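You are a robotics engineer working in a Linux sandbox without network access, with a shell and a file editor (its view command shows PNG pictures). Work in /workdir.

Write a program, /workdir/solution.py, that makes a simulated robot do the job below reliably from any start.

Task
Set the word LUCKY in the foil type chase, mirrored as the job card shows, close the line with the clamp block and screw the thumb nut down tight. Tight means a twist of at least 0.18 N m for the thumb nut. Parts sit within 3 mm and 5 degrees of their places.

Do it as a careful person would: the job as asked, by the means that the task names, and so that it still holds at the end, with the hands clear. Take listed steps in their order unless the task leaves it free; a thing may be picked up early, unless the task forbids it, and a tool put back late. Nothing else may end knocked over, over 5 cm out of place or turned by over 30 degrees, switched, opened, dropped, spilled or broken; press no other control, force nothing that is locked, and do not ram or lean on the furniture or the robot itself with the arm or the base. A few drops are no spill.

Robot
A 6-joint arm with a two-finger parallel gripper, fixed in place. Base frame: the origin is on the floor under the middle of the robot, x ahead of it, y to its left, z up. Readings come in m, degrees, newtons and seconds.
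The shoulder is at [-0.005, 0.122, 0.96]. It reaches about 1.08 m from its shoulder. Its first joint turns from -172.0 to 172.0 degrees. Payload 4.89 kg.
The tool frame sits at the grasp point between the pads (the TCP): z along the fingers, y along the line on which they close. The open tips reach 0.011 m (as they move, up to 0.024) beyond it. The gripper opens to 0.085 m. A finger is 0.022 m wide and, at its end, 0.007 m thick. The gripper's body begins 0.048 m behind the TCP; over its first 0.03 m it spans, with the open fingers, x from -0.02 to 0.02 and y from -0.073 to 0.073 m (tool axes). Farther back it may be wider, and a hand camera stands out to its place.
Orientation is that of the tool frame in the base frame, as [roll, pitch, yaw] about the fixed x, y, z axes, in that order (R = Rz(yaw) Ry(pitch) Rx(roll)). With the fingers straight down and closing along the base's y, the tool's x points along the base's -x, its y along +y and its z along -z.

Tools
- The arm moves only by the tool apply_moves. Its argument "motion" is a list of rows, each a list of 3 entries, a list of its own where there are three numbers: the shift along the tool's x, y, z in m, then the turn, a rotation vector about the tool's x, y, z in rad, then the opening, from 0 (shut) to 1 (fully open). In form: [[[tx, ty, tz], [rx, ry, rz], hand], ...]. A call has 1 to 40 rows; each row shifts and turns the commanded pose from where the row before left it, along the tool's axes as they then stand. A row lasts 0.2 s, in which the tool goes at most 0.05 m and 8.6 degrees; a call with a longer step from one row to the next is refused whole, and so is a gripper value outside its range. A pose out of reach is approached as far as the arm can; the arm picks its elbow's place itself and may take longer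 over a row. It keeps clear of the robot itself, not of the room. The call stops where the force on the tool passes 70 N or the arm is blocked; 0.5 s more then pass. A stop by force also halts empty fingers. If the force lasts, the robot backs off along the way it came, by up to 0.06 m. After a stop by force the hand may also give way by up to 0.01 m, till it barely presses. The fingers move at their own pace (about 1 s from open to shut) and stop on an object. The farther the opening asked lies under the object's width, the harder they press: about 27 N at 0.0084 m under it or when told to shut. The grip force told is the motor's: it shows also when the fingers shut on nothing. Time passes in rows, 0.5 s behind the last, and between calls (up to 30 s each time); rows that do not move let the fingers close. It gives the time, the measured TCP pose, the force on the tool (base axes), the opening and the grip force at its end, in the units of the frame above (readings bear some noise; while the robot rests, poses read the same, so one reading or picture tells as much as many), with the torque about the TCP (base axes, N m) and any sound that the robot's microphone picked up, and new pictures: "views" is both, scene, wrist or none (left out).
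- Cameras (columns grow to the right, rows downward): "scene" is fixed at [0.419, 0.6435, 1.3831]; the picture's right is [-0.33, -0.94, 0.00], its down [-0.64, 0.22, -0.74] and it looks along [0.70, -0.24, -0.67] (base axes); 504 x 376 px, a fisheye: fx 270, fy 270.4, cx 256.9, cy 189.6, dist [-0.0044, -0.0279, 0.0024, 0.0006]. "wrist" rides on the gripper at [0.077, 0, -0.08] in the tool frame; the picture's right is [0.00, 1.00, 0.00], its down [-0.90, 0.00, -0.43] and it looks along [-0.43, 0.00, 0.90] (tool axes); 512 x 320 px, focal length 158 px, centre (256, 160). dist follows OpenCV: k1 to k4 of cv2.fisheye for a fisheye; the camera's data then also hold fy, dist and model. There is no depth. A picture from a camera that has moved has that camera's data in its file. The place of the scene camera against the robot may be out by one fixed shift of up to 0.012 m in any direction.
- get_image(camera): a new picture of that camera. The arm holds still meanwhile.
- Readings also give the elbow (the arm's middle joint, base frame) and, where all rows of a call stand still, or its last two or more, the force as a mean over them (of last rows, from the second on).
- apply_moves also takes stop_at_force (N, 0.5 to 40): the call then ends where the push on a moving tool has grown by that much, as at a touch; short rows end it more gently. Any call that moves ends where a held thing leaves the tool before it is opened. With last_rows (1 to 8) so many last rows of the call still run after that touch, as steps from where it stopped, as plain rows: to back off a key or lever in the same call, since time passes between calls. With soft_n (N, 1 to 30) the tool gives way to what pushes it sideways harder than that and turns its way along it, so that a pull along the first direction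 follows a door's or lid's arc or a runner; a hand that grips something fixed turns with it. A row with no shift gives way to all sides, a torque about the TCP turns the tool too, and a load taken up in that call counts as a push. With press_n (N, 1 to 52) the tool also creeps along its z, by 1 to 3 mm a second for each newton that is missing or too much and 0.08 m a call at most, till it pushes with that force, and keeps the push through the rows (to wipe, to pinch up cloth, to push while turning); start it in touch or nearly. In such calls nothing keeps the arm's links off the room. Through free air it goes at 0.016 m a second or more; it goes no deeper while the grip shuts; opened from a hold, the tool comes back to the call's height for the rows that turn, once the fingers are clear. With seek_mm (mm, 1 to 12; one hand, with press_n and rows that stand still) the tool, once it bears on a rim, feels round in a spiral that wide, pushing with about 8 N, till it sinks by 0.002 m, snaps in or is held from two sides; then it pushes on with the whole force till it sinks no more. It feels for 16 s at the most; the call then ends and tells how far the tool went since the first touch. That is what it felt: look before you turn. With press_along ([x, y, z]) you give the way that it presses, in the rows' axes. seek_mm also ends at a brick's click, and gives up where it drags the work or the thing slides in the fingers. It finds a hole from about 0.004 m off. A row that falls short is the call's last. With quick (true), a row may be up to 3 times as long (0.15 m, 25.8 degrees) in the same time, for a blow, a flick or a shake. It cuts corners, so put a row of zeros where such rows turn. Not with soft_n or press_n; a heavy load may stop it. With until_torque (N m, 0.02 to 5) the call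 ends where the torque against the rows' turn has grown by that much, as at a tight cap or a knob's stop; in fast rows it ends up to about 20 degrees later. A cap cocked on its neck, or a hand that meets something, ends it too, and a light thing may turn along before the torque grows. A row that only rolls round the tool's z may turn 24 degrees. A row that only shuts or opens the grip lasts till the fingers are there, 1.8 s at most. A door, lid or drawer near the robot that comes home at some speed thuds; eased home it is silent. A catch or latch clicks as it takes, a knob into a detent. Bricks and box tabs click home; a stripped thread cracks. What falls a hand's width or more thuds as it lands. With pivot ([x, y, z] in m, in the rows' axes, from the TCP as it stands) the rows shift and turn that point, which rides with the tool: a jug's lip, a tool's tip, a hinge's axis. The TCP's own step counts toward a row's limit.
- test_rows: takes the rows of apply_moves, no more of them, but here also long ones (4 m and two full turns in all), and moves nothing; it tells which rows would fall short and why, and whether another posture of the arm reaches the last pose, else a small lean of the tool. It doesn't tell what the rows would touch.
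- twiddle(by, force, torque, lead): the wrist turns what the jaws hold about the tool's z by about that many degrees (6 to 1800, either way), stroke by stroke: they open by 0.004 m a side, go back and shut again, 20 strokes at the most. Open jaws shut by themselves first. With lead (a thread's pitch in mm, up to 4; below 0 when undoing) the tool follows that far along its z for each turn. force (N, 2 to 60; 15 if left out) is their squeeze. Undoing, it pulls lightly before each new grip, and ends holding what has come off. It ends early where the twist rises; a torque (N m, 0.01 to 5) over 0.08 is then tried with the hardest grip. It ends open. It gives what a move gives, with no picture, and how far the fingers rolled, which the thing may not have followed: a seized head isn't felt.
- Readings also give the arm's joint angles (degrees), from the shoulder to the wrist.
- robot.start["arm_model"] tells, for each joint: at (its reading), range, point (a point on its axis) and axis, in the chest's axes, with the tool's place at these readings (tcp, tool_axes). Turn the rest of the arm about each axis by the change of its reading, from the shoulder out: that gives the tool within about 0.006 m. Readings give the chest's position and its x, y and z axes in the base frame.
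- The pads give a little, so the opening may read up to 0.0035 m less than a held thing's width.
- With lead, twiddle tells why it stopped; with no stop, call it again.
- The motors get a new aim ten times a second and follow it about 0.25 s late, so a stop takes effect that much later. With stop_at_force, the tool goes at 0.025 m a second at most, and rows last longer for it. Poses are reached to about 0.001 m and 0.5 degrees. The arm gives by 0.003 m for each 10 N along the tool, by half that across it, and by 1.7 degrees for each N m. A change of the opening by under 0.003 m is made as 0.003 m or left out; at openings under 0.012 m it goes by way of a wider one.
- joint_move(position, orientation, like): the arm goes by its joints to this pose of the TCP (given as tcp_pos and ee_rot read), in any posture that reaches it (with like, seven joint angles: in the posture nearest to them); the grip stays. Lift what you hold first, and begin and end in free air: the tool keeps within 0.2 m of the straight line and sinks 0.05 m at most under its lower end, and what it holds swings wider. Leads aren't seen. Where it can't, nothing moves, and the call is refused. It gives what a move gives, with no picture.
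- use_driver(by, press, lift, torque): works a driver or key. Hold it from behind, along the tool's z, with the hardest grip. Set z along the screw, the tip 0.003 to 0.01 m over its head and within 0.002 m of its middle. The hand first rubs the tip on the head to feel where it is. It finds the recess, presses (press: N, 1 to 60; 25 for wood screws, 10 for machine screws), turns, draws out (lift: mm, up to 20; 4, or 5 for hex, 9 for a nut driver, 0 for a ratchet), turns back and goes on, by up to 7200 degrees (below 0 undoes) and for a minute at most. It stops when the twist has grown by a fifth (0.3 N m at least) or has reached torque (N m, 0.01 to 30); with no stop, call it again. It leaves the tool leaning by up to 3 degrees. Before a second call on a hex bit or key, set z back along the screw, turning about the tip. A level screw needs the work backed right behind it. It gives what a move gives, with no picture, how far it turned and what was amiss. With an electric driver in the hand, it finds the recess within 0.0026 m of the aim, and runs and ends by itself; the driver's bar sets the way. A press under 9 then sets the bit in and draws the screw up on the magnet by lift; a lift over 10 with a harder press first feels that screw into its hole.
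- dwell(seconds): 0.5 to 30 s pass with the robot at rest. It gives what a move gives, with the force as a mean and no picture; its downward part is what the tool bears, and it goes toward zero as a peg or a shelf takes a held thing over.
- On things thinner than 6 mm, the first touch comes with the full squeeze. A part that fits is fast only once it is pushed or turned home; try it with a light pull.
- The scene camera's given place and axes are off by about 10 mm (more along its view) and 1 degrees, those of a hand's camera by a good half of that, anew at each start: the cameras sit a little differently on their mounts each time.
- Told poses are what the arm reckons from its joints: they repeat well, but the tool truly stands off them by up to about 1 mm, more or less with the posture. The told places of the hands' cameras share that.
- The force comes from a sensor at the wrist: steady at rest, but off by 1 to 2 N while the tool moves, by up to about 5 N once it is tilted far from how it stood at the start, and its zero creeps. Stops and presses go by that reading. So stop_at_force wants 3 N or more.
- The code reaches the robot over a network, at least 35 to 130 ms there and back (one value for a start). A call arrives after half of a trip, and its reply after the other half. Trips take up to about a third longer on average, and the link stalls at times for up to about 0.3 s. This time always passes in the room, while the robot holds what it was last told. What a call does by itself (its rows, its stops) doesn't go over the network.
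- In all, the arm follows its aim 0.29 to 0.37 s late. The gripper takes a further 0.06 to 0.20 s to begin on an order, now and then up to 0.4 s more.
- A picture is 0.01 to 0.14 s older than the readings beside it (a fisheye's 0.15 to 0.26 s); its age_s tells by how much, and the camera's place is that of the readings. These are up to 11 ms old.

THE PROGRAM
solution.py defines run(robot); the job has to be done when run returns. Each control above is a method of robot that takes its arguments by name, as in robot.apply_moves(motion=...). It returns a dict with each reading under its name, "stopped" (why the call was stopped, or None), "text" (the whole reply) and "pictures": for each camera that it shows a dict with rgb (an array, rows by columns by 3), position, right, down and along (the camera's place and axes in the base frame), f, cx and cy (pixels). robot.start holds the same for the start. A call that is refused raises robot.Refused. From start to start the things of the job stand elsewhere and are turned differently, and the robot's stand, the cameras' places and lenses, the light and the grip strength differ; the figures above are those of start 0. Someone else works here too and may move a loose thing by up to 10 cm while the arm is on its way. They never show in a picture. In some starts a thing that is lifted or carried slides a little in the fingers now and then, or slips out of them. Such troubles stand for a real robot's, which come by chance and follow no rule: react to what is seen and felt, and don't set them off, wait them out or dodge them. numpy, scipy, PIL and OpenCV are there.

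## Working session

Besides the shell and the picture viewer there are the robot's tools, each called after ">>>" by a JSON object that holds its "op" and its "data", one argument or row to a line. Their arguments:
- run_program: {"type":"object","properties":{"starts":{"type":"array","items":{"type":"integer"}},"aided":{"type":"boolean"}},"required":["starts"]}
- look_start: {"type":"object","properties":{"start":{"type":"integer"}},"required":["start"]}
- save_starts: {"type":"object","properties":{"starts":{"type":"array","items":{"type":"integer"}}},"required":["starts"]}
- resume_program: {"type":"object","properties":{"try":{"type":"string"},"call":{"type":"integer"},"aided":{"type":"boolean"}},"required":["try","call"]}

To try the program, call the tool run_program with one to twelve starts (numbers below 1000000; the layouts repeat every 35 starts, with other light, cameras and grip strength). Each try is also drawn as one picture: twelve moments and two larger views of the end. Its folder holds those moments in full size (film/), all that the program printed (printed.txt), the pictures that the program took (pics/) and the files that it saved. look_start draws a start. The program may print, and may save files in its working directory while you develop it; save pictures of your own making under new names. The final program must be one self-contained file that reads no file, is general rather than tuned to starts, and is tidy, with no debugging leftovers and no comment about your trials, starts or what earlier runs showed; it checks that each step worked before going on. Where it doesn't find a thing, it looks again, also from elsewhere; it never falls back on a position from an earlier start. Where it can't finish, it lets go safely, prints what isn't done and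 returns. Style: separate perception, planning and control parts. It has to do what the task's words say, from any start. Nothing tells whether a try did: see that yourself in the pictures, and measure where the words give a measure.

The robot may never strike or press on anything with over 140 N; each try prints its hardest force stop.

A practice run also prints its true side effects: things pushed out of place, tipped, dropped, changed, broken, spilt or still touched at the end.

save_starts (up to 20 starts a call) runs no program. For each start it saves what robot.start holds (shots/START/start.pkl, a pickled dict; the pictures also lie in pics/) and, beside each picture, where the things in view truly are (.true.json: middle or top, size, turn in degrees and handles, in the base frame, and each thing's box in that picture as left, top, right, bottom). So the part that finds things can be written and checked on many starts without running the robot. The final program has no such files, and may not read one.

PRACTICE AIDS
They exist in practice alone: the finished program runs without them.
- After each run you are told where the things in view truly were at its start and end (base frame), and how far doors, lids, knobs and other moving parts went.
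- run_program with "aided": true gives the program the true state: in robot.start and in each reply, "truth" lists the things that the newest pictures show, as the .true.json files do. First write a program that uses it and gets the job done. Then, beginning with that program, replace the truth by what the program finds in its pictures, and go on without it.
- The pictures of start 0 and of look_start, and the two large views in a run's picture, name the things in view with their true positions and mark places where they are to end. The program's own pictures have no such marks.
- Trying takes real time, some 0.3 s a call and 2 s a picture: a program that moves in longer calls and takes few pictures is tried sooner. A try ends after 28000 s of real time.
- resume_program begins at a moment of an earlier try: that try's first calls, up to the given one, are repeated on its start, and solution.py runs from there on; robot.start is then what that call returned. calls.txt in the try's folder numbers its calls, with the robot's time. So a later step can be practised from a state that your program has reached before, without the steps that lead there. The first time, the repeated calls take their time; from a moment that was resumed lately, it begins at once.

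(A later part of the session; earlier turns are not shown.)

```bash
cd /workdir; cat > dev.py <<'EOF'
import numpy as np, cv2, pickle
from scipy.spatial.transform import Rotation as Rot
from scipy.optimize import least_squares

class View:
    def __init__(s,pic):
        s.rgb=pic['rgb']; s.c0=np.array(pic['position'],float)
        M=np.column_stack([pic['right'],pic['down'],pic['along']]); u,_,vt=np.linalg.svd(M); s.R0=u@vt
        s.f0=pic['f']; s.cx=pic['cx']-0.5; s.cy=pic['cy']-0.5; s.set(np.zeros(6))
    def set(s,k,df=0,k1=0):
        s.c=s.c0+s.R0@k[:3]; s.R=s.R0@Rot.from_rotvec(k[3:6]).as_matrix(); s.f=s.f0+df; s.k1=k1
    def project(s,P):
        q=(np.asarray(P)-s.c)@s.R; z=np.maximum(q[...,2],1e-3)
        x=q[...,0]/z;y=q[...,1]/z
        if s.k1: g=1+s.k1*np.minimum(x*x+y*y,9); x=x*g;y=y*g
        return np.stack([s.f*x+s.cx,s.f*y+s.cy],-1)
    def ray(s,uv):
        uv=np.asarray(uv,float); x=(uv[...,0]-s.cx)/s.f; y=(uv[...,1]-s.cy)/s.f
        if s.k1: g=1+s.k1*(x*x+y*y); x=x/g;y=y/g
        return np.stack([x,y,np.ones_like(x)],-1)@s.R.T
    def hit(s,uv,z):
        d=s.ray(uv); return s.c+d*((z-s.c[2])/d[...,2])[...,None]
    def ortho(s,img,centre,yaw,size,res,interp=cv2.INTER_CUBIC):
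        w,h=int(size[0]/res),int(size[1]/res)
        a,b=np.meshgrid((np.arange(w)-(w-1)/2)*res,-(np.arange(h)-(h-1)/2)*res)
        c,sn=np.cos(yaw),np.sin(yaw)
        P=np.stack([centre[0]+c*a-sn*b,centre[1]+sn*a+c*b,np.full_like(a,centre[2])],-1)
        uv=s.project(P).astype(np.float32)
        return cv2.remap(img,uv[...,0],uv[...,1],interp),P

def free_mask():
    m=np.full((320,512),255,np.uint8)
    cv2.fillPoly(m,[np.array([(0,275),(40,245),(125,225),(160,180),(200,180),(200,230),(178,270),(180,285),(335,285),(335,270),(300,230),(300,180),(345,180),(385,225),(470,245),(512,275),(512,320),(0,320)])],0)
    return m
FREE=free_mask()

def texture(v):
    g=np.log(v.rgb.astype(np.float32)[...,1:].mean(2)+10)
    return g

def matches(a,b,z,search,res=0.0012,half=14):
    mid=(a.hit([256,110],z)+b.hit([256,110],z))/2
    out=[]
    maps=[]
    for v in (a,b):
        o,P=v.ortho(texture(v),mid,0,(0.5,0.5),res)
        rgb=v.rgb.astype(np.float32)
        hsv=cv2.cvtColor(v.rgb,cv2.COLOR_RGB2HSV)
        wood=((hsv[...,0]>8)&(hsv[...,0]<32)&(hsv[...,1]>35)&(hsv[...,1]<150)&(hsv[...,2]>90)).astype(np.uint8)*255
        m,_=v.ortho(cv2.erode(FREE&wood,np.ones((3,3))),mid,0,(0.5,0.5),res,cv2.INTER_NEAREST)
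        m[np.linalg.norm(P-v.c,axis=-1)>1.7*(v.c[2]-z)]=0
        w=(m>0).astype(np.float32)
        bl=lambda s_:cv2.GaussianBlur(o*w,(0,0),s_)/(cv2.GaussianBlur(w,(0,0),s_)+1e-4)
        maps.append(((bl(1.0)-bl(5))*w,w))
    (A,wa),(B,wb)=maps
    n=A.shape[0]; s=int(search/res)
    ok=cv2.erode(wa*wb,np.ones((2*half+1,2*half+1)))
    for y in range(half+s,n-half-s,half):
        for x in range(half+s,n-half-s,half):
            if not ok[y,x]: continue
            T=A[y-half:y+half+1,x-half:x+half+1]
            c=cv2.matchTemplate(B[y-half-s:y+half+s+1,x-half-s:x+half+s+1],T,cv2.TM_CCOEFF_NORMED)
            _,pk,_,(i,j)=cv2.minMaxLoc(c)
            if pk<0.7 or not(0<i<2*s and 0<j<2*s): continue
            q=c[j-1:j+2,i-1:i+2].astype(float)
            g=np.array([q[1,2]-q[1,0],q[2,1]-q[0,1]])/2
            xy=(q[2,2]+q[0,0]-q[0,2]-q[2,0])/4
            H=-np.array([[q[1,2]+q[1,0]-2*q[1,1],xy],[xy,q[2,1]+q[0,1]-2*q[1,1]]])
            ev,V=np.linalg.eigh(H)
            if ev[0]<=0.002: continue
            d=np.array([i-s,j-s])+np.clip(np.linalg.solve(H,g),-1,1)
            Pa=P[y,x]; Pb=Pa+np.array([d[0],-d[1],0])*res
            W=(V*np.sqrt(ev/0.2)).T*np.array([1,-1])
            out.append((a.project(Pa),b.project(Pb),W))
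    return [np.array(x) for x in zip(*out)] if out else None

def calibrate(views,z=0.85,lens=False,verbose=True):
    x=np.zeros(9); x[6]=z
    def apply(x):
        for v in views: v.set(x[:6],x[7] if lens else 0,x[8] if lens else 0)
    for search,scale in ((0.018,0.002),(0.005,0.0005),(0.004,0.0003)):
        apply(x); prs=[]
        for i,a in enumerate(views):
            for b in views[:i]:
                if np.linalg.norm(a.hit([256,110],z)-b.hit([256,110],z))>0.3: continue
                m=matches(a,b,x[6],search)
                if m: prs.append((a,b,m))
        def res(x):
            apply(x)
            r=[np.einsum('nij,nj->ni',W,(a.hit(ua,x[6])-b.hit(ub,x[6]))[:,:2]).ravel()/scale for a,b,(ua,ub,W) in prs]
            return np.concatenate(r+[x[:3]/0.01,x[3:6]/0.02,[(x[6]-z)/0.02,x[7]/5,x[8]/0.05]])
        o=least_squares(res,x,loss='cauchy',x_scale=[.001]*3+[.005]*3+[.001,1,.01]); x=o.x
        if verbose: print(len(prs),len(o.fun)//2,'t',(x[:3]*1000).round(2),'r',np.degrees(x[3:6]).round(3),'z %.4f'%x[6],x[7:].round(4),'med mm %.3f'%(np.median(abs(o.fun))*scale*1000))
    apply(x); return x
EOF
python3 -c "
from dev import *
import time
sh=pickle.load(open('runs/004_start1/shots.pkl','rb'))
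V=[View(s['pictures']['wrist']) for s in sh]
t=time.time(); calibrate(V,lens=True); x=calibrate(V); print(time.time()-t); np.save('tmp/cal1.npy',x)
calibrate(V[:5])
"
```

```text
26 442 t [4.77 0.44 5.28] r [-0.421 -0.224 -0.129] z 0.8504 [-0.0056 -0.0006] med mm 0.143
26 422 t [4.77 0.19 5.96] r [-0.416 -0.224 -0.128] z 0.8497 [-0.0522 -0.0003] med mm 0.108
26 416 t [4.76 0.17 5.96] r [-0.418 -0.225 -0.125] z 0.8497 [-0.0316 -0.0003] med mm 0.109
26 442 t [4.73 0.46 5.14] r [-0.421 -0.22  -0.127] z 0.8504 [0. 0.] med mm 0.146
26 422 t [4.73 0.19 5.86] r [-0.415 -0.222 -0.127] z 0.8497 [0. 0.] med mm 0.104
26 419 t [4.73 0.17 5.87] r [-0.417 -0.223 -0.125] z 0.8497 [0. 0.] med mm 0.108
27.080285787582397
5 46 t [3.89 0.42 5.39] r [-0.435 -0.075  0.074] z 0.8501 [0. 0.] med mm 0.066
6 42 t [4.07 0.05 6.17] r [-0.45  -0.122  0.08 ] z 0.8494 [0. 0.] med mm 0.051
7 44 t [4.09 0.01 6.21] r [-0.451 -0.125  0.072] z 0.8493 [0. 0.] med mm 0.047
```

```bash
cd /workdir; cat > meas.py <<'EOF'
from dev import *
sh=pickle.load(open('runs/004_start1/shots.pkl','rb'))
V=[View(s['pictures']['wrist']) for s in sh]
x=np.load('tmp/cal1.npy')
for v in V: v.set(x[:6])
def grid(v,c,yaw,size,res,step=0.01):
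    o,P=v.ortho(v.rgb,c,np.radians(yaw),size,res); o=o.copy(); h,w=o.shape[:2]
    for k in range(-30,31):
        X=int(round((w-1)/2+k*step/res)); Y=int(round((h-1)/2-k*step/res))
        if 0<=X<w: cv2.line(o,(X,0),(X,8),(0,255,0),1); cv2.putText(o,str(int(round(k*step*1000))),(X-8,20),0,0.35,(0,0,255),1)
        if 0<=Y<h: cv2.line(o,(0,Y),(8,Y),(0,255,0),1); cv2.putText(o,str(int(round(k*step*1000))),(10,Y+4),0,0.35,(0,0,255),1)
    return o
EOF
python3 -c "
from meas import *
rows=[]
for i in (1,2,4,6):
    rows.append(np.hstack([grid(V[i],[0.693,0.021,z],-135,(0.22,0.1),0.00025) for z in (0.862,0.870)]))
cv2.imwrite('tmp/m.png',np.vstack(rows)[:,:,::-1])
"
```

```text
(no output)
```

View /workdir/tmp/m.png

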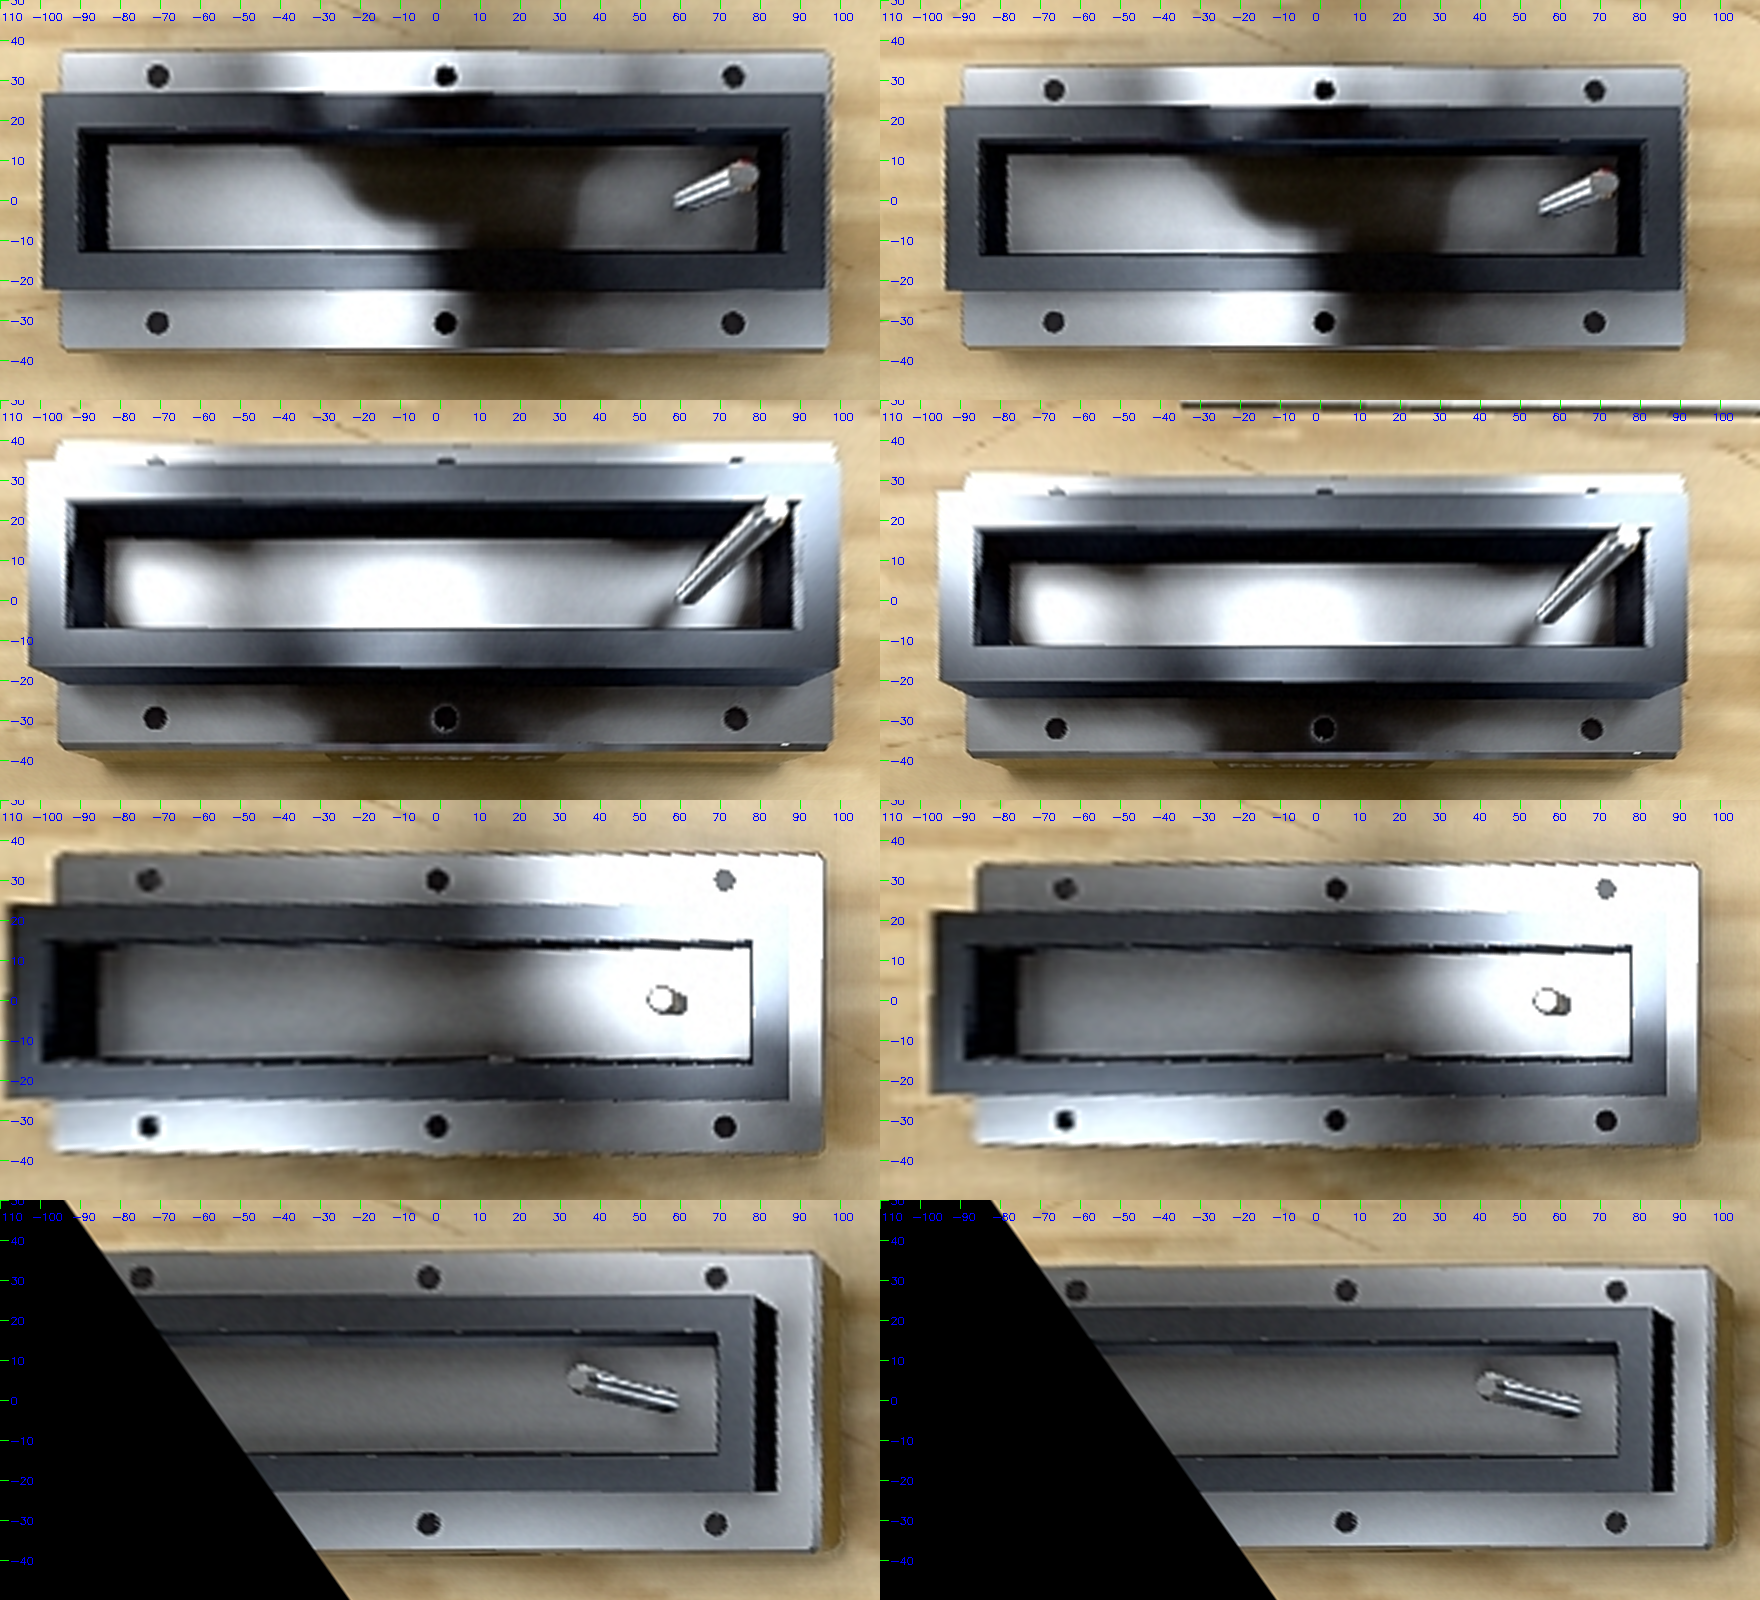

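```bash
cd /workdir; cat > meas2.py <<'EOF'
from meas import *
from scipy.ndimage import map_coordinates
def prof(v,uv,n,r):
    t=np.arange(-r,r+0.01,0.25); q=uv[:,None]+n[:,None]*t[None,:,None]
    img=v.rgb.astype(np.float32)
    p=np.stack([map_coordinates(img[...,k],[q[...,1],q[...,0]],order=1) for k in range(3)],-1)
    g=np.linalg.norm(p[:,4:]-p[:,:-4],axis=-1); t=t[2:-2]
    k=g.argmax(1); w=np.clip(g-0.6*g.max(1,keepdims=True),0,None)*(abs(t[None]-t[k][:,None])<1)
    return (w*t).sum(1)/(w.sum(1)+1e-9),g.max(1)
def fit(model,p0,views,sched=(3,2,1.5,1.5),fixed=()):
    names=[k for k in p0 if k not in fixed]; p=dict(p0)
    for r in sched:
        obs=[]
        for v in views:
            P,T,vis=model(p,v); uv=v.project(P); d=v.project(P+T*1e-4)-uv; n=np.stack([-d[:,1],d[:,0]],1); n/=np.linalg.norm(n,axis=1)[:,None]
            ok=vis&(uv[:,0]>5)&(uv[:,0]<506)&(uv[:,1]>5)&(uv[:,1]<314); ok[ok]=FREE[uv[ok,1].astype(int),uv[ok,0].astype(int)]>0
            o,g=prof(v,uv,n,r); ok&=g>15
            obs.append((v,ok,uv+n*o[:,None],n))
        def res(x):
            q=dict(p); q.update(zip(names,x))
            return np.concatenate([((v.project(model(q,v)[0])-e)*n).sum(1)[ok] for v,ok,e,n in obs]+[(x-[p0[k] for k in names])*0.1])
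        o=least_squares(res,[p[k] for k in names],loss='cauchy',f_scale=0.3); p.update(zip(names,o.x))
    print({k:round(float(v),2) for k,v in p.items()},'med px',np.median(abs(o.fun)).round(3)); return p
def frame(p):
    a=np.radians(p['yaw']); return np.array([p['x'],p['y'],849.7])/1000,Rot.from_euler('z',a).as_matrix()
def seg(a,b,n):
    a=np.array(a,float);b=np.array(b,float); t=((np.arange(n)+0.5)/n*0.9+0.05)[:,None]; return a+(b-a)*t,np.tile((b-a)/np.linalg.norm(b-a),(n,1))
def circ(c,r,n):
    t=np.arange(n)*2*np.pi/n; return np.array(c)+r*np.stack([np.cos(t),np.sin(t),0*t],1),np.stack([-np.sin(t),np.cos(t),0*t],1)
def rect(x0,x1,y,z,n,m): return [seg((x0,y,z),(x1,y,z),n),seg((x0,-y,z),(x1,-y,z),n),seg((x0,-y,z),(x0,y,z),m),seg((x1,-y,z),(x1,y,z),m)]
def chase(p,v):
    o,R=frame(p)
    L=rect(-p['px'],p['px'],p['py'],p['h1'],30,14)+rect(p['xo0'],p['xo1'],p['yo'],p['h2'],30,10)+rect(p['xi0'],p['xi1'],p['yi'],p['h2'],30,8)+rect(p['fx0'],p['fx1'],p['fy'],p['hf'],30,8)
    L+=[circ((i*p['bx'],j*p['by'],p['hb']),p['br'],10) for i in(-1,0,1) for j in(-1,1)]+[circ((p['sx'],0,p['sh']),p['sr'],16)]
    P=np.vstack([l[0] for l in L]);T=np.vstack([l[1] for l in L]); c=R.T@(v.c-o)*1000
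    Q=P+(c-P)*((p['h2']-P[:,2])/(c[2]-P[:,2]))[:,None]
    ino=(Q[:,0]>p['xo0']-2)&(Q[:,0]<p['xo1']+2)&(abs(Q[:,1])<p['yo']+2); ini=(Q[:,0]>p['xi0']+2)&(Q[:,0]<p['xi1']-2)&(abs(Q[:,1])<p['yi']-2)
    ini|=(abs(P[:,1])<p['fy']-.1)&(Q[:,0]>p['xi0']+2)&(Q[:,0]<p['xi1']-2)
    vis=(P[:,2]>p['h2']-1)|~ino|ini
    return o+P@R.T/1000,T@R.T,vis
if __name__=='__main__':
    p0=dict(x=693,y=21,yaw=-135,px=95,py=37.5,h1=14,h2=25,xo0=-90,xo1=86,yo=22,xi0=-81,xi1=77,yi=13.3,fx0=-81,fx1=77,fy=13.2,hf=14,bx=71,by=30,hb=14.5,br=2.7,sx=57.5,sh=41,sr=3)
    p=fit(chase,p0,[V[i] for i in (1,2,3,4,6,8,9,10,11)])
    def block(p,v):
        o,R=frame(p); L=rect(-p['l'],p['l'],p['w'],p['h'],16,10)+[circ((p['hx'],0,p['h']),p['hr'],16)]
        P=np.vstack([l[0] for l in L]);T=np.vstack([l[1] for l in L]); return o+P@R.T/1000,T@R.T,np.ones(len(P),bool)
    fit(block,dict(x=552,y=-245,yaw=-152,l=28,w=12.5,h=19,hx=12,hr=4),[V[i] for i in (5,6,7,8)])
    def nut(p,v):
        o,R=frame(p); P,T=circ((0,0,p['h']),p['r'],40); return o+P@R.T/1000,T@R.T,np.ones(len(P),bool)
    fit(nut,dict(x=585,y=-92,yaw=0,h=16,r=14),[V[i] for i in (1,2,6,8)])
    r1=np.hstack([grid(V[i],[0.552,-0.245,0.8687],-152,(0.09,0.06),0.0002) for i in (5,6,7,8)])
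    r2=np.hstack([grid(V[i],[0.585,-0.092,0.8657],-135,(0.09,0.06),0.0002) for i in (1,2,6,8)])
    r3=np.hstack([grid(V[11],[*c,0.8827],-129,(0.09,0.06),0.0002) for c in ([.847,.144],[.917,.232],[.897,.104],[.967,.192])])
    r4=np.hstack([grid(V[9],[*c,0.8827],-129,(0.09,0.06),0.0002) for c in ([.797,.184],[.867,.272],[.932,.148],[.967,.192])])
    cv2.imwrite('tmp/m.png',np.vstack([r1,r2,r3,r4])[:,:,::-1])
EOF
python3 meas2.py
```

```text
{'x': 691.52, 'y': 20.64, 'yaw': -135.06, 'px': 93.64, 'py': 36.07, 'h1': 16.01, 'h2': 25.82, 'xo0': -91.12, 'xo1': 84.98, 'yo': 22.15, 'xi0': -82.97, 'xi1': 76.08, 'yi': 13.46, 'fx0': -82.36, 'fx1': 75.92, 'fy': 13.23, 'hf': 15.7, 'bx': 70.01, 'by': 29.99, 'hb': 15.85, 'br': 2.72, 'sx': 58.48, 'sh': 40.61, 'sr': 2.14} med px 0.239
{'x': 550.76, 'y': -245.36, 'yaw': -152.5, 'l': 27.84, 'w': 12.49, 'h': 18.97, 'hx': 11.97, 'hr': 3.65} med px 0.167
{'x': 583.11, 'y': -91.84, 'yaw': -0.0, 'h': 16.0, 'r': 13.07} med px 0.17
```

View /workdir/tmp/m.png

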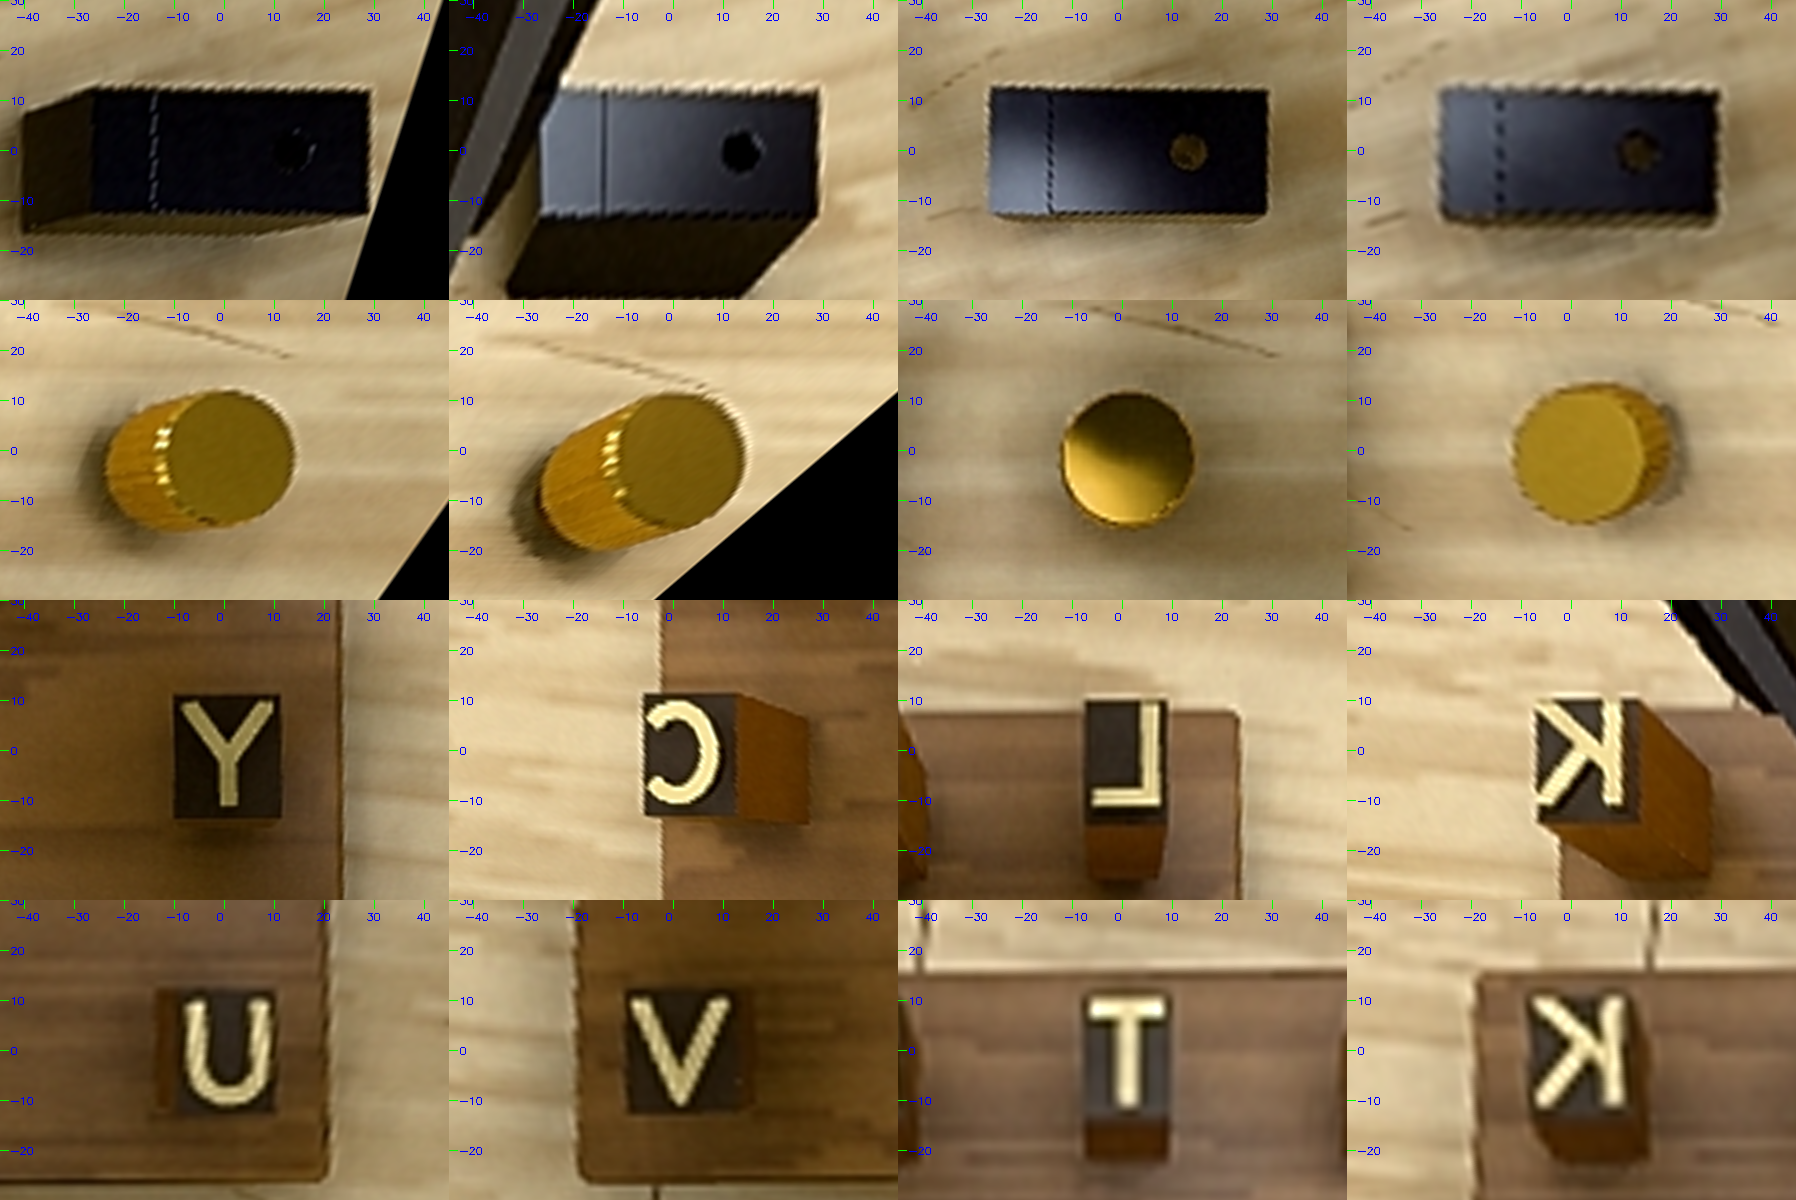

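```bash
cd /workdir; cat > armlib.py <<'EOF'
import numpy as np, pickle
from scipy.spatial.transform import Rotation as Rot
np.set_printoptions(suppress=True,precision=2,linewidth=200)
def down(yaw_deg, pitch=0.0):
    a=np.radians(yaw_deg); x=np.array([np.cos(a),np.sin(a),0]); z=np.array([0,0,-1.]); y=np.cross(z,x)
    return np.column_stack([x,y,z])@Rot.from_euler('y',pitch,degrees=True).as_matrix()
class Arm:
    def __init__(s,robot):
        s.r=robot; s.last=robot.start; s.sync(); s.g=min(1,s.last['opening']/0.085); s.shots=[]
    def sync(s):
        s.p=np.array(s.last['tcp_pos']); s.R=Rot.from_euler('xyz',s.last['ee_rot'],degrees=True).as_matrix()
    def show(s,tag):
        l=s.last; Rm=Rot.from_euler('xyz',l['ee_rot'],degrees=True).as_matrix()
        print(tag,'t',l['time'],'pos',np.array(l['tcp_pos'])*1000,'err',(l['tcp_pos']-s.p)*1000,np.degrees(Rot.from_matrix(s.R.T@Rm).as_rotvec()),'F',l['force'],'T',l['wrist_torque'],'op',l['opening'],l['grasp_force'],l['stopped'] or '')
        extra=[x for x in l['text'].split('\n') if x.split(':')[0] not in ('time','tcp_pos','ee_rot','force','wrist_torque','opening','grasp_force','joint angles','elbow','chest position','chest axes',"joints allow a turn about the tool's z of")]
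        if extra: print('     ',extra)
        if l.get('pictures'): s.shots.append(dict(l,tag=tag))
    def move(s,p=None,R=None,g=None,views='none',step=0.04,still=1,tag='',**kw):
        p=s.p if p is None else np.array(p,float); R=s.R if R is None else R
        if g is not None: s.g=g
        rv=Rot.from_matrix(s.R.T@R).as_rotvec()
        n=int(max(1,np.ceil(np.linalg.norm(p-s.p)/step),np.ceil(np.degrees(np.linalg.norm(rv))/7.5)))
        rows=[];Rc=s.R.copy()
        for i in range(n):
            rows.append([list(Rc.T@((p-s.p)/n)),list(rv/n),s.g]); Rc=Rc@Rot.from_rotvec(rv/n).as_matrix()
        rows+=[[[0,0,0],[0,0,0],s.g]]*still
        s.last=s.r.apply_moves(motion=rows,views=views,**kw)
        s.p=p;s.R=R; s.show(tag)
        if s.last['stopped']: s.sync()
        return s.last
    def save(s): pickle.dump(s.shots,open('shots.pkl','wb'))
EOF
cat armlib.py > solution.py; cat >> solution.py <<'EOF'
def run(robot):
    a=Arm(robot); R=down(180)
    P=np.array([0.48,-0.15,0.90])
    a.move(P,R,tag='go'); a.move(tag='still',still=3); a.move(tag='still',still=3)
    for d in (0.0003,0.0003,0.0003,-0.0003,-0.0003,-0.0003,-0.001,0.002):
        a.move(a.p+[0,d,0],tag='dy %g'%d)
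    for d in (0.0003,0.0003,0.0003,-0.0003,-0.0003,-0.0003,-0.001,0.002):
        a.move(a.p+[d,0,0],tag='dx %g'%d)
    for w in (0.085,0.06,0.04,0.033,0.025,0.0):
        a.move([0.48,-0.15,0.88],R,g=w/0.085,still=4,tag='open %g'%w,views='wrist')
        a.move(a.p-[0,0,0.03],step=0.001,stop_at_force=4,still=0,tag='touch')
        a.move(tag='still',still=3)
    a.move([0.48,-0.15,0.95],R)
    a.save()
EOF
```

```text
(no output)
```

>>> {"op": "run_program", "data": {
  "starts": [1]
}}

```text
start 1: the program ran to its end; ended at 64 s after 38 calls; force stops 0; side effects: none; picture: runs/005_start1/film.png
truly, at the start (base frame, m): letter y type middle [0.847, 0.144, 0.872], turned -129.0 degrees; letter k type middle [0.967, 0.192, 0.872], turned -129.0 degrees; letter c type middle [0.917, 0.232, 0.872], turned -129.0 degrees; letter u type middle [0.797, 0.184, 0.872], turned -129.0 degrees; letter l type middle [0.897, 0.104, 0.872], turned -129.0 degrees; clamp block middle [0.552, -0.245, 0.859], turned -152.0 degrees; thumb nut middle [0.585, -0.092, 0.858], turned -138.0 degrees; job card middle [0.719, -0.13, 0.875], turned -136.0 degrees; gift box middle [0.792, -0.297, 0.878], turned -135.0 degrees; type chase middle [0.693, 0.021, 0.87], turned -135.0 degrees; gift box lid middle [0.693, -0.396, 0.86], turned -135.0 degrees; star bow middle [0.912, -0.092, 0.862], turned 45.0 degrees
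truly, at the end (base frame, m): letter u type middle [0.797, 0.184, 0.872], turned -129.0 degrees; letter l type middle [0.897, 0.104, 0.872], turned -129.0 degrees; clamp block middle [0.552, -0.245, 0.859], turned -152.0 degrees; thumb nut middle [0.585, -0.092, 0.858], turned -138.0 degrees; job card middle [0.719, -0.13, 0.875], turned -136.0 degrees; type chase middle [0.693, 0.021, 0.87], turned -135.0 degrees; gift box lid middle [0.693, -0.396, 0.86], turned -135.0 degrees; gift box middle [0.792, -0.297, 0.878], turned -135.0 degrees; ribbon reel middle [0.283, -0.495, 0.864], turned 82.0 degrees; ribbon winder reel table middle [0.505, -0.583, 0.87], turned to 0.0 degrees (shut 0.0, open 360.0); star bow middle [0.912, -0.092, 0.862], turned 45.0 degrees
truly, parts that move: ribbon winder reel table turns from 0 (shut) to 360 (open) degrees: 0 at the start, 0 to 0 on the way, 0 at the end
3]']
open 0.033 t 46.3 pos [ 480.5 -150.2  879.7] err [ 0.5 -0.2 -0.3] [-0.  -0.   0.1] F [0.1, -0.2, -0.3] T [0.01, -0.01, -0.01] op 0.0332 0.0 
      ['mean force: [-0.11, -0.17, -0.27]']
touch t 48.9 pos [ 480.4 -150.   872.8] err [ 0.4  0.  22.8] [-0.  -0.   0.1] F [0.5, -0.3, 0.6] T [0.04, 0.03, 0.01] op 0.0332 0.0 stopped in row 10: the force on the tool changed by as much as was asked; the commanded pose now lies on the row's line, as far along as the tool got
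      ["stopped in row 10: the force on the tool changed by as much as was asked; the commanded pose now lies on the row's line, as far along as the tool got"]
still t 50.4 pos [ 480.4 -150.1  872.8] err [ 0.  -0.1  0. ] [0. 0. 0.] F [0.2, 0.0, 0.4] T [0.0, 0.01, 0.0] op 0.0332 0.1 
      ['mean force: [0.31, -0.11, 0.37]']
open 0.025 t 52.1 pos [ 479.3 -150.2  880. ] err [-0.7 -0.2  0. ] [-0.  -0.   0.1] F [0.1, -0.2, -0.7] T [0.03, 0.0, -0.02] op 0.0252 0.1 
      ['mean force: [0.14, -0.2, -0.57]']
touch t 54.7 pos [ 479.6 -150.1  873.6] err [-0.4 -0.1 23.6] [-0.  -0.   0.1] F [0.5, -0.9, -0.3] T [0.15, 0.01, 0.0] op 0.0252 0.0 stopped in row 10: the force on the tool changed by as much as was asked; the commanded pose now lies on the row's line, as far along as the tool got
      ["stopped in row 10: the force on the tool changed by as much as was asked; the commanded pose now lies on the row's line, as far along as the tool got"]
still t 56.2 pos [ 479.6 -150.1  873.6] err [0. 0. 0.] [0. 0. 0.] F [0.5, -0.9, -0.4] T [0.15, 0.05, 0.0] op 0.0252 0.1 
      ['mean force: [0.42, -0.82, -0.39]']
open 0 t 58.0 pos [ 480.8 -149.3  879.8] err [ 0.8  0.7 -0.2] [-0.  -0.   0.1] F [-0.1, -0.2, -0.9] T [0.03, -0.04, -0.01] op 0.0 23.9 
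      ['mean force: [-0.18, -0.23, -0.7]']
touch t 60.7 pos [ 480.7 -149.2  873.7] err [ 0.7  0.8 23.7] [-0.  -0.   0.1] F [-0.2, -0.3, 0.1] T [0.04, -0.05, -0.01] op 0.0 23.9 stopped in row 10: the force on the tool changed by as much as was asked; the commanded pose now lies on the row's line, as far along as the tool got
      ["stopped in row 10: the force on the tool changed by as much as was asked; the commanded pose now lies on the row's line, as far along as the tool got"]
still t 62.2 pos [ 480.7 -149.2  873.7] err [0. 0. 0.] [0. 0. 0.] F [-0.2, -0.3, -0.1] T [0.04, -0.03, -0.01] op 0.0 23.7 
      ['mean force: [-0.1, -0.26, -0.1]']
 t 63.5 pos [ 479.8 -150.5  950. ] err [-0.2 -0.5  0. ] [-0.  -0.   0.1] F [0.2, -0.2, -0.1] T [0.04, 0.03, -0.01] op 0.0 23.4
```

```bash
cd /workdir; cat $(ls -d runs/*_start1 | tail -1)/printed.txt
```

```text
go t 2.1 pos [ 479.6 -150.1  900.5] err [-0.4 -0.1  0.5] [0.  0.  0.1] F [-0.3, 0.3, 0.2] T [-0.02, -0.04, -0.01] op 0.0853 0.0 
still t 3.6 pos [ 479.7 -150.1  900.5] err [-0.3 -0.1  0.5] [0.  0.  0.1] F [-0.3, 0.1, 0.0] T [0.0, -0.04, 0.0] op 0.0853 0.1 
      ['mean force: [-0.25, 0.14, 0.1]']
still t 5.2 pos [ 479.7 -150.1  900.6] err [-0.3 -0.1  0.6] [0.  0.  0.1] F [-0.3, 0.0, 0.0] T [0.0, -0.05, 0.01] op 0.0853 0.2 
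      ['mean force: [-0.24, 0.17, 0.11]']
dy 0.0003 t 6.3 pos [ 479.7 -150.1  900.6] err [-0.3 -0.4  0.6] [0.  0.  0.1] F [-0.1, 0.1, 0.0] T [0.01, -0.03, 0.0] op 0.0853 0.1 
dy 0.0003 t 7.5 pos [ 480.  -149.2  900.6] err [0.  0.2 0.6] [0.  0.  0.1] F [-0.4, 0.3, -0.3] T [-0.02, -0.05, 0.01] op 0.0853 0.1 
dy 0.0003 t 8.6 pos [ 480.1 -149.2  900.6] err [ 0.1 -0.1  0.6] [0.  0.  0.1] F [-0.4, 0.3, -0.3] T [-0.01, -0.06, 0.0] op 0.0853 0.0 
dy -0.0003 t 9.7 pos [ 480.1 -149.2  900.6] err [0.1 0.2 0.6] [0.  0.  0.1] F [-0.2, 0.3, -0.4] T [-0.01, -0.03, 0.01] op 0.0853 0.1 
dy -0.0003 t 10.9 pos [ 480.  -149.2  900.6] err [0.  0.5 0.6] [0.  0.  0.1] F [0.0, 0.1, -0.5] T [0.0, 0.0, 0.01] op 0.0853 0.0 
dy -0.0003 t 12.0 pos [ 479.8 -150.   900.7] err [-0.2  0.   0.7] [0.  0.  0.1] F [-0.2, 0.6, -0.1] T [-0.07, -0.02, 0.02] op 0.0853 0.0 
dy -0.001 t 13.2 pos [ 479.6 -150.9  900.7] err [-0.4  0.1  0.7] [0.  0.  0.1] F [-0.7, 0.3, -0.2] T [-0.04, -0.11, 0.01] op 0.0853 0.1 
dy 0.002 t 14.3 pos [ 479.9 -149.1  900.3] err [-0.1 -0.1  0.3] [0.  0.  0.1] F [-0.5, 0.0, -0.3] T [0.01, -0.08, 0.0] op 0.0853 0.1 
dx 0.0003 t 15.4 pos [ 479.9 -149.2  900.3] err [-0.4 -0.2  0.3] [0.  0.  0.1] F [-0.6, 0.1, -0.6] T [0.0, -0.08, 0.0] op 0.0853 0.1 
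dx 0.0003 t 16.6 pos [ 479.9 -149.2  900.3] err [-0.7 -0.2  0.3] [0.  0.  0.1] F [-0.5, 0.3, -0.6] T [-0.03, -0.08, -0.01] op 0.0853 0.0 
dx 0.0003 t 17.7 pos [ 481.  -149.2  900.4] err [ 0.1 -0.2  0.4] [0.  0.  0.1] F [-0.5, -0.1, -0.3] T [0.02, -0.08, 0.0] op 0.0853 0.1 
dx -0.0003 t 18.9 pos [ 481.  -149.3  900.4] err [ 0.4 -0.3  0.4] [0.  0.  0.1] F [-0.6, -0.3, -0.3] T [0.05, -0.08, 0.0] op 0.0853 0.1 
dx -0.0003 t 20.0 pos [ 479.9 -149.1  900.6] err [-0.4 -0.1  0.6] [0.  0.  0.1] F [-0.2, 0.5, -0.1] T [-0.05, -0.04, -0.01] op 0.0853 0.0 
dx -0.0003 t 21.1 pos [ 479.9 -149.   900.6] err [-0.1  0.   0.6] [0.  0.  0.1] F [-0.1, 0.6, -0.1] T [-0.06, -0.02, -0.01] op 0.0853 0.0 
dx -0.001 t 22.2 pos [ 479.  -148.9  900.6] err [0.  0.1 0.6] [0.  0.  0.1] F [0.2, 0.4, 0.1] T [-0.04, 0.02, 0.0] op 0.0853 0.0 
dx 0.002 t 23.4 pos [ 481.  -149.2  900.8] err [ 0.  -0.2  0.8] [0.  0.  0.1] F [-0.2, 0.3, 0.4] T [-0.04, -0.03, -0.01] op 0.0853 0.1 
open 0.085 t 25.3 pos [ 479.7 -150.   880.3] err [-0.3  0.   0.3] [0.  0.  0.1] F [-0.2, 0.4, -0.4] T [-0.06, -0.04, 0.01] op 0.0853 0.0 
      ['mean force: [-0.03, 0.26, -0.52]']
touch t 30.5 pos [ 479.9 -150.   860.4] err [-0.1  0.  10.4] [0.  0.  0.1] F [0.2, 0.2, 0.2] T [-0.03, -0.01, 0.01] op 0.0853 0.1 stopped in row 23: the force on the tool changed by as much as was asked; the commanded pose now lies on the row's line, as far along as the tool got
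      ["stopped in row 23: the force on the tool changed by as much as was asked; the commanded pose now lies on the row's line, as far along as the tool got"]
still t 32.0 pos [ 479.9 -150.   860.4] err [0. 0. 0.] [0. 0. 0.] F [0.3, 0.1, -0.1] T [-0.01, 0.05, 0.0] op 0.0853 0.5 
      ['mean force: [0.38, 0.11, -0.09]']
open 0.06 t 33.8 pos [ 480.  -150.1  880.3] err [ 0.  -0.1  0.3] [-0.   0.1  0.1] F [-0.2, -0.6, -0.6] T [0.09, -0.02, -0.03] op 0.0603 0.0 
      ['mean force: [-0.12, -0.46, -0.52]']
touch t 37.1 pos [ 480.1 -150.2  868.5] err [ 0.1 -0.2 18.5] [-0.   0.1  0.1] F [0.0, -0.4, 0.2] T [0.04, -0.02, 0.01] op 0.0603 0.0 stopped in row 14: the force on the tool changed by as much as was asked; the commanded pose now lies on the row's line, as far along as the tool got
      ["stopped in row 14: the force on the tool changed by as much as was asked; the commanded pose now lies on the row's line, as far along as the tool got"]
still t 38.6 pos [ 480.1 -150.2  868.6] err [0.  0.  0.1] [0. 0. 0.] F [0.1, -0.2, 0.3] T [0.03, 0.0, 0.0] op 0.0603 0.1 
      ['mean force: [0.07, -0.22, 0.07]']
open 0.04 t 40.4 pos [ 479.3 -149.9  879.9] err [-0.7  0.1 -0.1] [ 0.  -0.  -0.4] F [0.3, 0.0, 0.0] T [0.02, 0.04, -0.01] op 0.0405 0.1 
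      ['mean force: [0.19, 0.14, -0.16]']
touch t 43.1 pos [ 479.3 -149.9  872.1] err [-0.7  0.1 22.1] [ 0.  -0.  -0.4] F [-0.8, -0.3, 0.2] T [0.05, -0.1, 0.01] op 0.0405 0.0 stopped in row 10: the force on the tool changed by as much as was asked; the commanded pose now lies on the row's line, as far along as the tool got
      ["stopped in row 10: the force on the tool changed by as much as was asked; the commanded pose now lies on the row's line, as far along as the tool got"]
still t 44.6 pos [ 479.3 -150.   872.1] err [ 0.  -0.1  0. ] [0. 0. 0.] F [-0.4, -0.3, 0.0] T [0.04, -0.05, 0.02] op 0.0405 0.0 
      ['mean force: [-0.53, -0.25, -0.13]']
open 0.033 t 46.3 pos [ 480.5 -150.2  879.7] err [ 0.5 -0.2 -0.3] [-0.  -0.   0.1] F [0.1, -0.2, -0.3] T [0.01, -0.01, -0.01] op 0.0332 0.0 
      ['mean force: [-0.11, -0.17, -0.27]']
touch t 48.9 pos [ 480.4 -150.   872.8] err [ 0.4  0.  22.8] [-0.  -0.   0.1] F [0.5, -0.3, 0.6] T [0.04, 0.03, 0.01] op 0.0332 0.0 stopped in row 10: the force on the tool changed by as much as was asked; the commanded pose now lies on the row's line, as far along as the tool got
      ["stopped in row 10: the force on the tool changed by as much as was asked; the commanded pose now lies on the row's line, as far along as the tool got"]
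still t 50.4 pos [ 480.4 -150.1  872.8] err [ 0.  -0.1  0. ] [0. 0. 0.] F [0.2, 0.0, 0.4] T [0.0, 0.01, 0.0] op 0.0332 0.1 
      ['mean force: [0.31, -0.11, 0.37]']
open 0.025 t 52.1 pos [ 479.3 -150.2  880. ] err [-0.7 -0.2  0. ] [-0.  -0.   0.1] F [0.1, -0.2, -0.7] T [0.03, 0.0, -0.02] op 0.0252 0.1 
      ['mean force: [0.14, -0.2, -0.57]']
touch t 54.7 pos [ 479.6 -150.1  873.6] err [-0.4 -0.1 23.6] [-0.  -0.   0.1] F [0.5, -0.9, -0.3] T [0.15, 0.01, 0.0] op 0.0252 0.0 stopped in row 10: the force on the tool changed by as much as was asked; the commanded pose now lies on the row's line, as far along as the tool got
      ["stopped in row 10: the force on the tool changed by as much as was asked; the commanded pose now lies on the row's line, as far along as the tool got"]
still t 56.2 pos [ 479.6 -150.1  873.6] err [0. 0. 0.] [0. 0. 0.] F [0.5, -0.9, -0.4] T [0.15, 0.05, 0.0] op 0.0252 0.1 
      ['mean force: [0.42, -0.82, -0.39]']
open 0 t 58.0 pos [ 480.8 -149.3  879.8] err [ 0.8  0.7 -0.2] [-0.  -0.   0.1] F [-0.1, -0.2, -0.9] T [0.03, -0.04, -0.01] op 0.0 23.9 
      ['mean force: [-0.18, -0.23, -0.7]']
touch t 60.7 pos [ 480.7 -149.2  873.7] err [ 0.7  0.8 23.7] [-0.  -0.   0.1] F [-0.2, -0.3, 0.1] T [0.04, -0.05, -0.01] op 0.0 23.9 stopped in row 10: the force on the tool changed by as much as was asked; the commanded pose now lies on the row's line, as far along as the tool got
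      ["stopped in row 10: the force on the tool changed by as much as was asked; the commanded pose now lies on the row's line, as far along as the tool got"]
still t 62.2 pos [ 480.7 -149.2  873.7] err [0. 0. 0.] [0. 0. 0.] F [-0.2, -0.3, -0.1] T [0.04, -0.03, -0.01] op 0.0 23.7 
      ['mean force: [-0.1, -0.26, -0.1]']
 t 63.5 pos [ 479.8 -150.5  950. ] err [-0.2 -0.5  0. ] [-0.  -0.   0.1] F [0.2, -0.2, -0.1] T [0.04, 0.03, -0.01] op 0.0 23.4 
```

```bash
cd /workdir; python3 - <<'EOF'
s=open('armlib.py').read()
s=s.replace("class Arm:","LOG=open('log.txt','w')\nimport builtins\ndef print(*a): builtins.print(*a,file=LOG,flush=True)\nclass Arm:")
s=s.replace("l['stopped'] or '')","(l['stopped'] or '')[:60])").replace("not in ('time',","not in ('mean force','time',").replace("if extra: print","extra=[x for x in extra if 'as much as was asked' not in x]\n        if extra: print")
s=s.replace("        if s.last['stopped']: s.sync()","        if s.last['stopped']:\n            d=(p-p0)/max(1e-9,np.linalg.norm(p-p0)); s.p=p0+d*((s.last['tcp_pos']-p0)@d)")
s=s.replace("        if g is not None: s.g=g","        p0=s.p\n        if g is not None: s.g=g")
s+='''    def settle(s,p,R,tag=''):
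        s.move(p,R,tag=tag)
        for i in range(3):
            e=np.array(s.last['tcp_pos'])-p
            if np.linalg.norm(e[:2])<0.00035: break
            s.move(s.p-e*[1,1,0],tag='  fix')
'''
open('armlib.py','w').write(s)
EOF
cat armlib.py > solution.py; cat >> solution.py <<'EOF'
def run(robot):
    a=Arm(robot); off=np.array([-0.0012,-0.0003,0])
    C=np.array([0.6915,0.0206,0.8497]); cy=225; Rc=down(cy); ex=Rc[:,0]; ey=Rc[:,1]
    T=dict(y=([0.847,0.144],.022),k=([0.967,0.192],.021),c=([0.917,0.232],.019),u=([0.797,0.184],.020),l=([0.897,0.104],.017))
    x=-0.0825
    for n,(p,w) in T.items():
        R=down(231); o=0.0125-w/2
        P=np.array([*p,0.8962])+off+R[:,0]*o
        a.move(P+[0,0,0.035],R,g=0.045/0.085,views='wrist',tag='above '+n)
        a.move(P,R,tag='down',step=0.01)
        a.move(g=0,views='wrist',tag='close')
        a.move(P+[0,0,0.035],views='wrist',tag='lift')
        Q=C+ex*(x+w/2+o+0.005); Q[2]=0.9022
        a.move(Q+[0,0,0.03],Rc,tag='carry')
        a.settle(Q+[0,0,0.014],Rc,tag='hover'); a.move(views='wrist',tag='hoverpic')
        a.move(a.p-[0,0,0.018],step=0.002,stop_at_force=5,still=0,tag='insert')
        if n in 'yl':
            a.move(a.p+[0,0,0.002],tag='up'); p0=a.p
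            a.move(p0+ey*0.004,step=0.0005,stop_at_force=4,still=0,tag='wall+'); print('   y',(a.last['tcp_pos']-C)@ey*1000)
            a.move(p0-ey*0.004,step=0.0005,stop_at_force=4,still=0,tag='wall-'); print('   y',(a.last['tcp_pos']-C)@ey*1000)
            a.move(p0-[0,0,0.001])
        else: a.move(a.p+[0,0,0.001],tag='up')
        a.move(a.p-ex*0.009,step=0.001,stop_at_force=5,still=0,tag='slide'); print('   x',((a.last['tcp_pos']-C)@ex-o-w/2)*1000,'expected',x*1000)
        a.move(g=0.036/0.085,tag='open')
        a.move(a.p+[0,0,0.04],views='wrist',tag='leave')
        x+=w
    R=down(207.5); P=np.array([0.5508,-0.2454,0.8687-0.007+0.0239])
    a.move(a.p+[0,0,0.03]); a.move(P+[0,0,0.08],R,g=0.045/0.085,views='wrist',tag='above block')
    a.move(P,R,tag='down',step=0.01); a.move(g=0,views='wrist',tag='close'); a.move(P+[0,0,0.08],views='wrist',tag='lift')
    Q=C+ex*0.0465; Q[2]=P[2]+0.016
    a.move(Q+[0,0,0.06],Rc,tag='carry'); a.settle(Q+[0,0,0.029],Rc,tag='hover'); a.move(views='wrist',tag='hoverpic')
    a.move(a.p-[0,0,0.033],step=0.002,stop_at_force=5,still=0,tag='insert',views='wrist')
    a.save()
EOF
```

```text
(no output)
```

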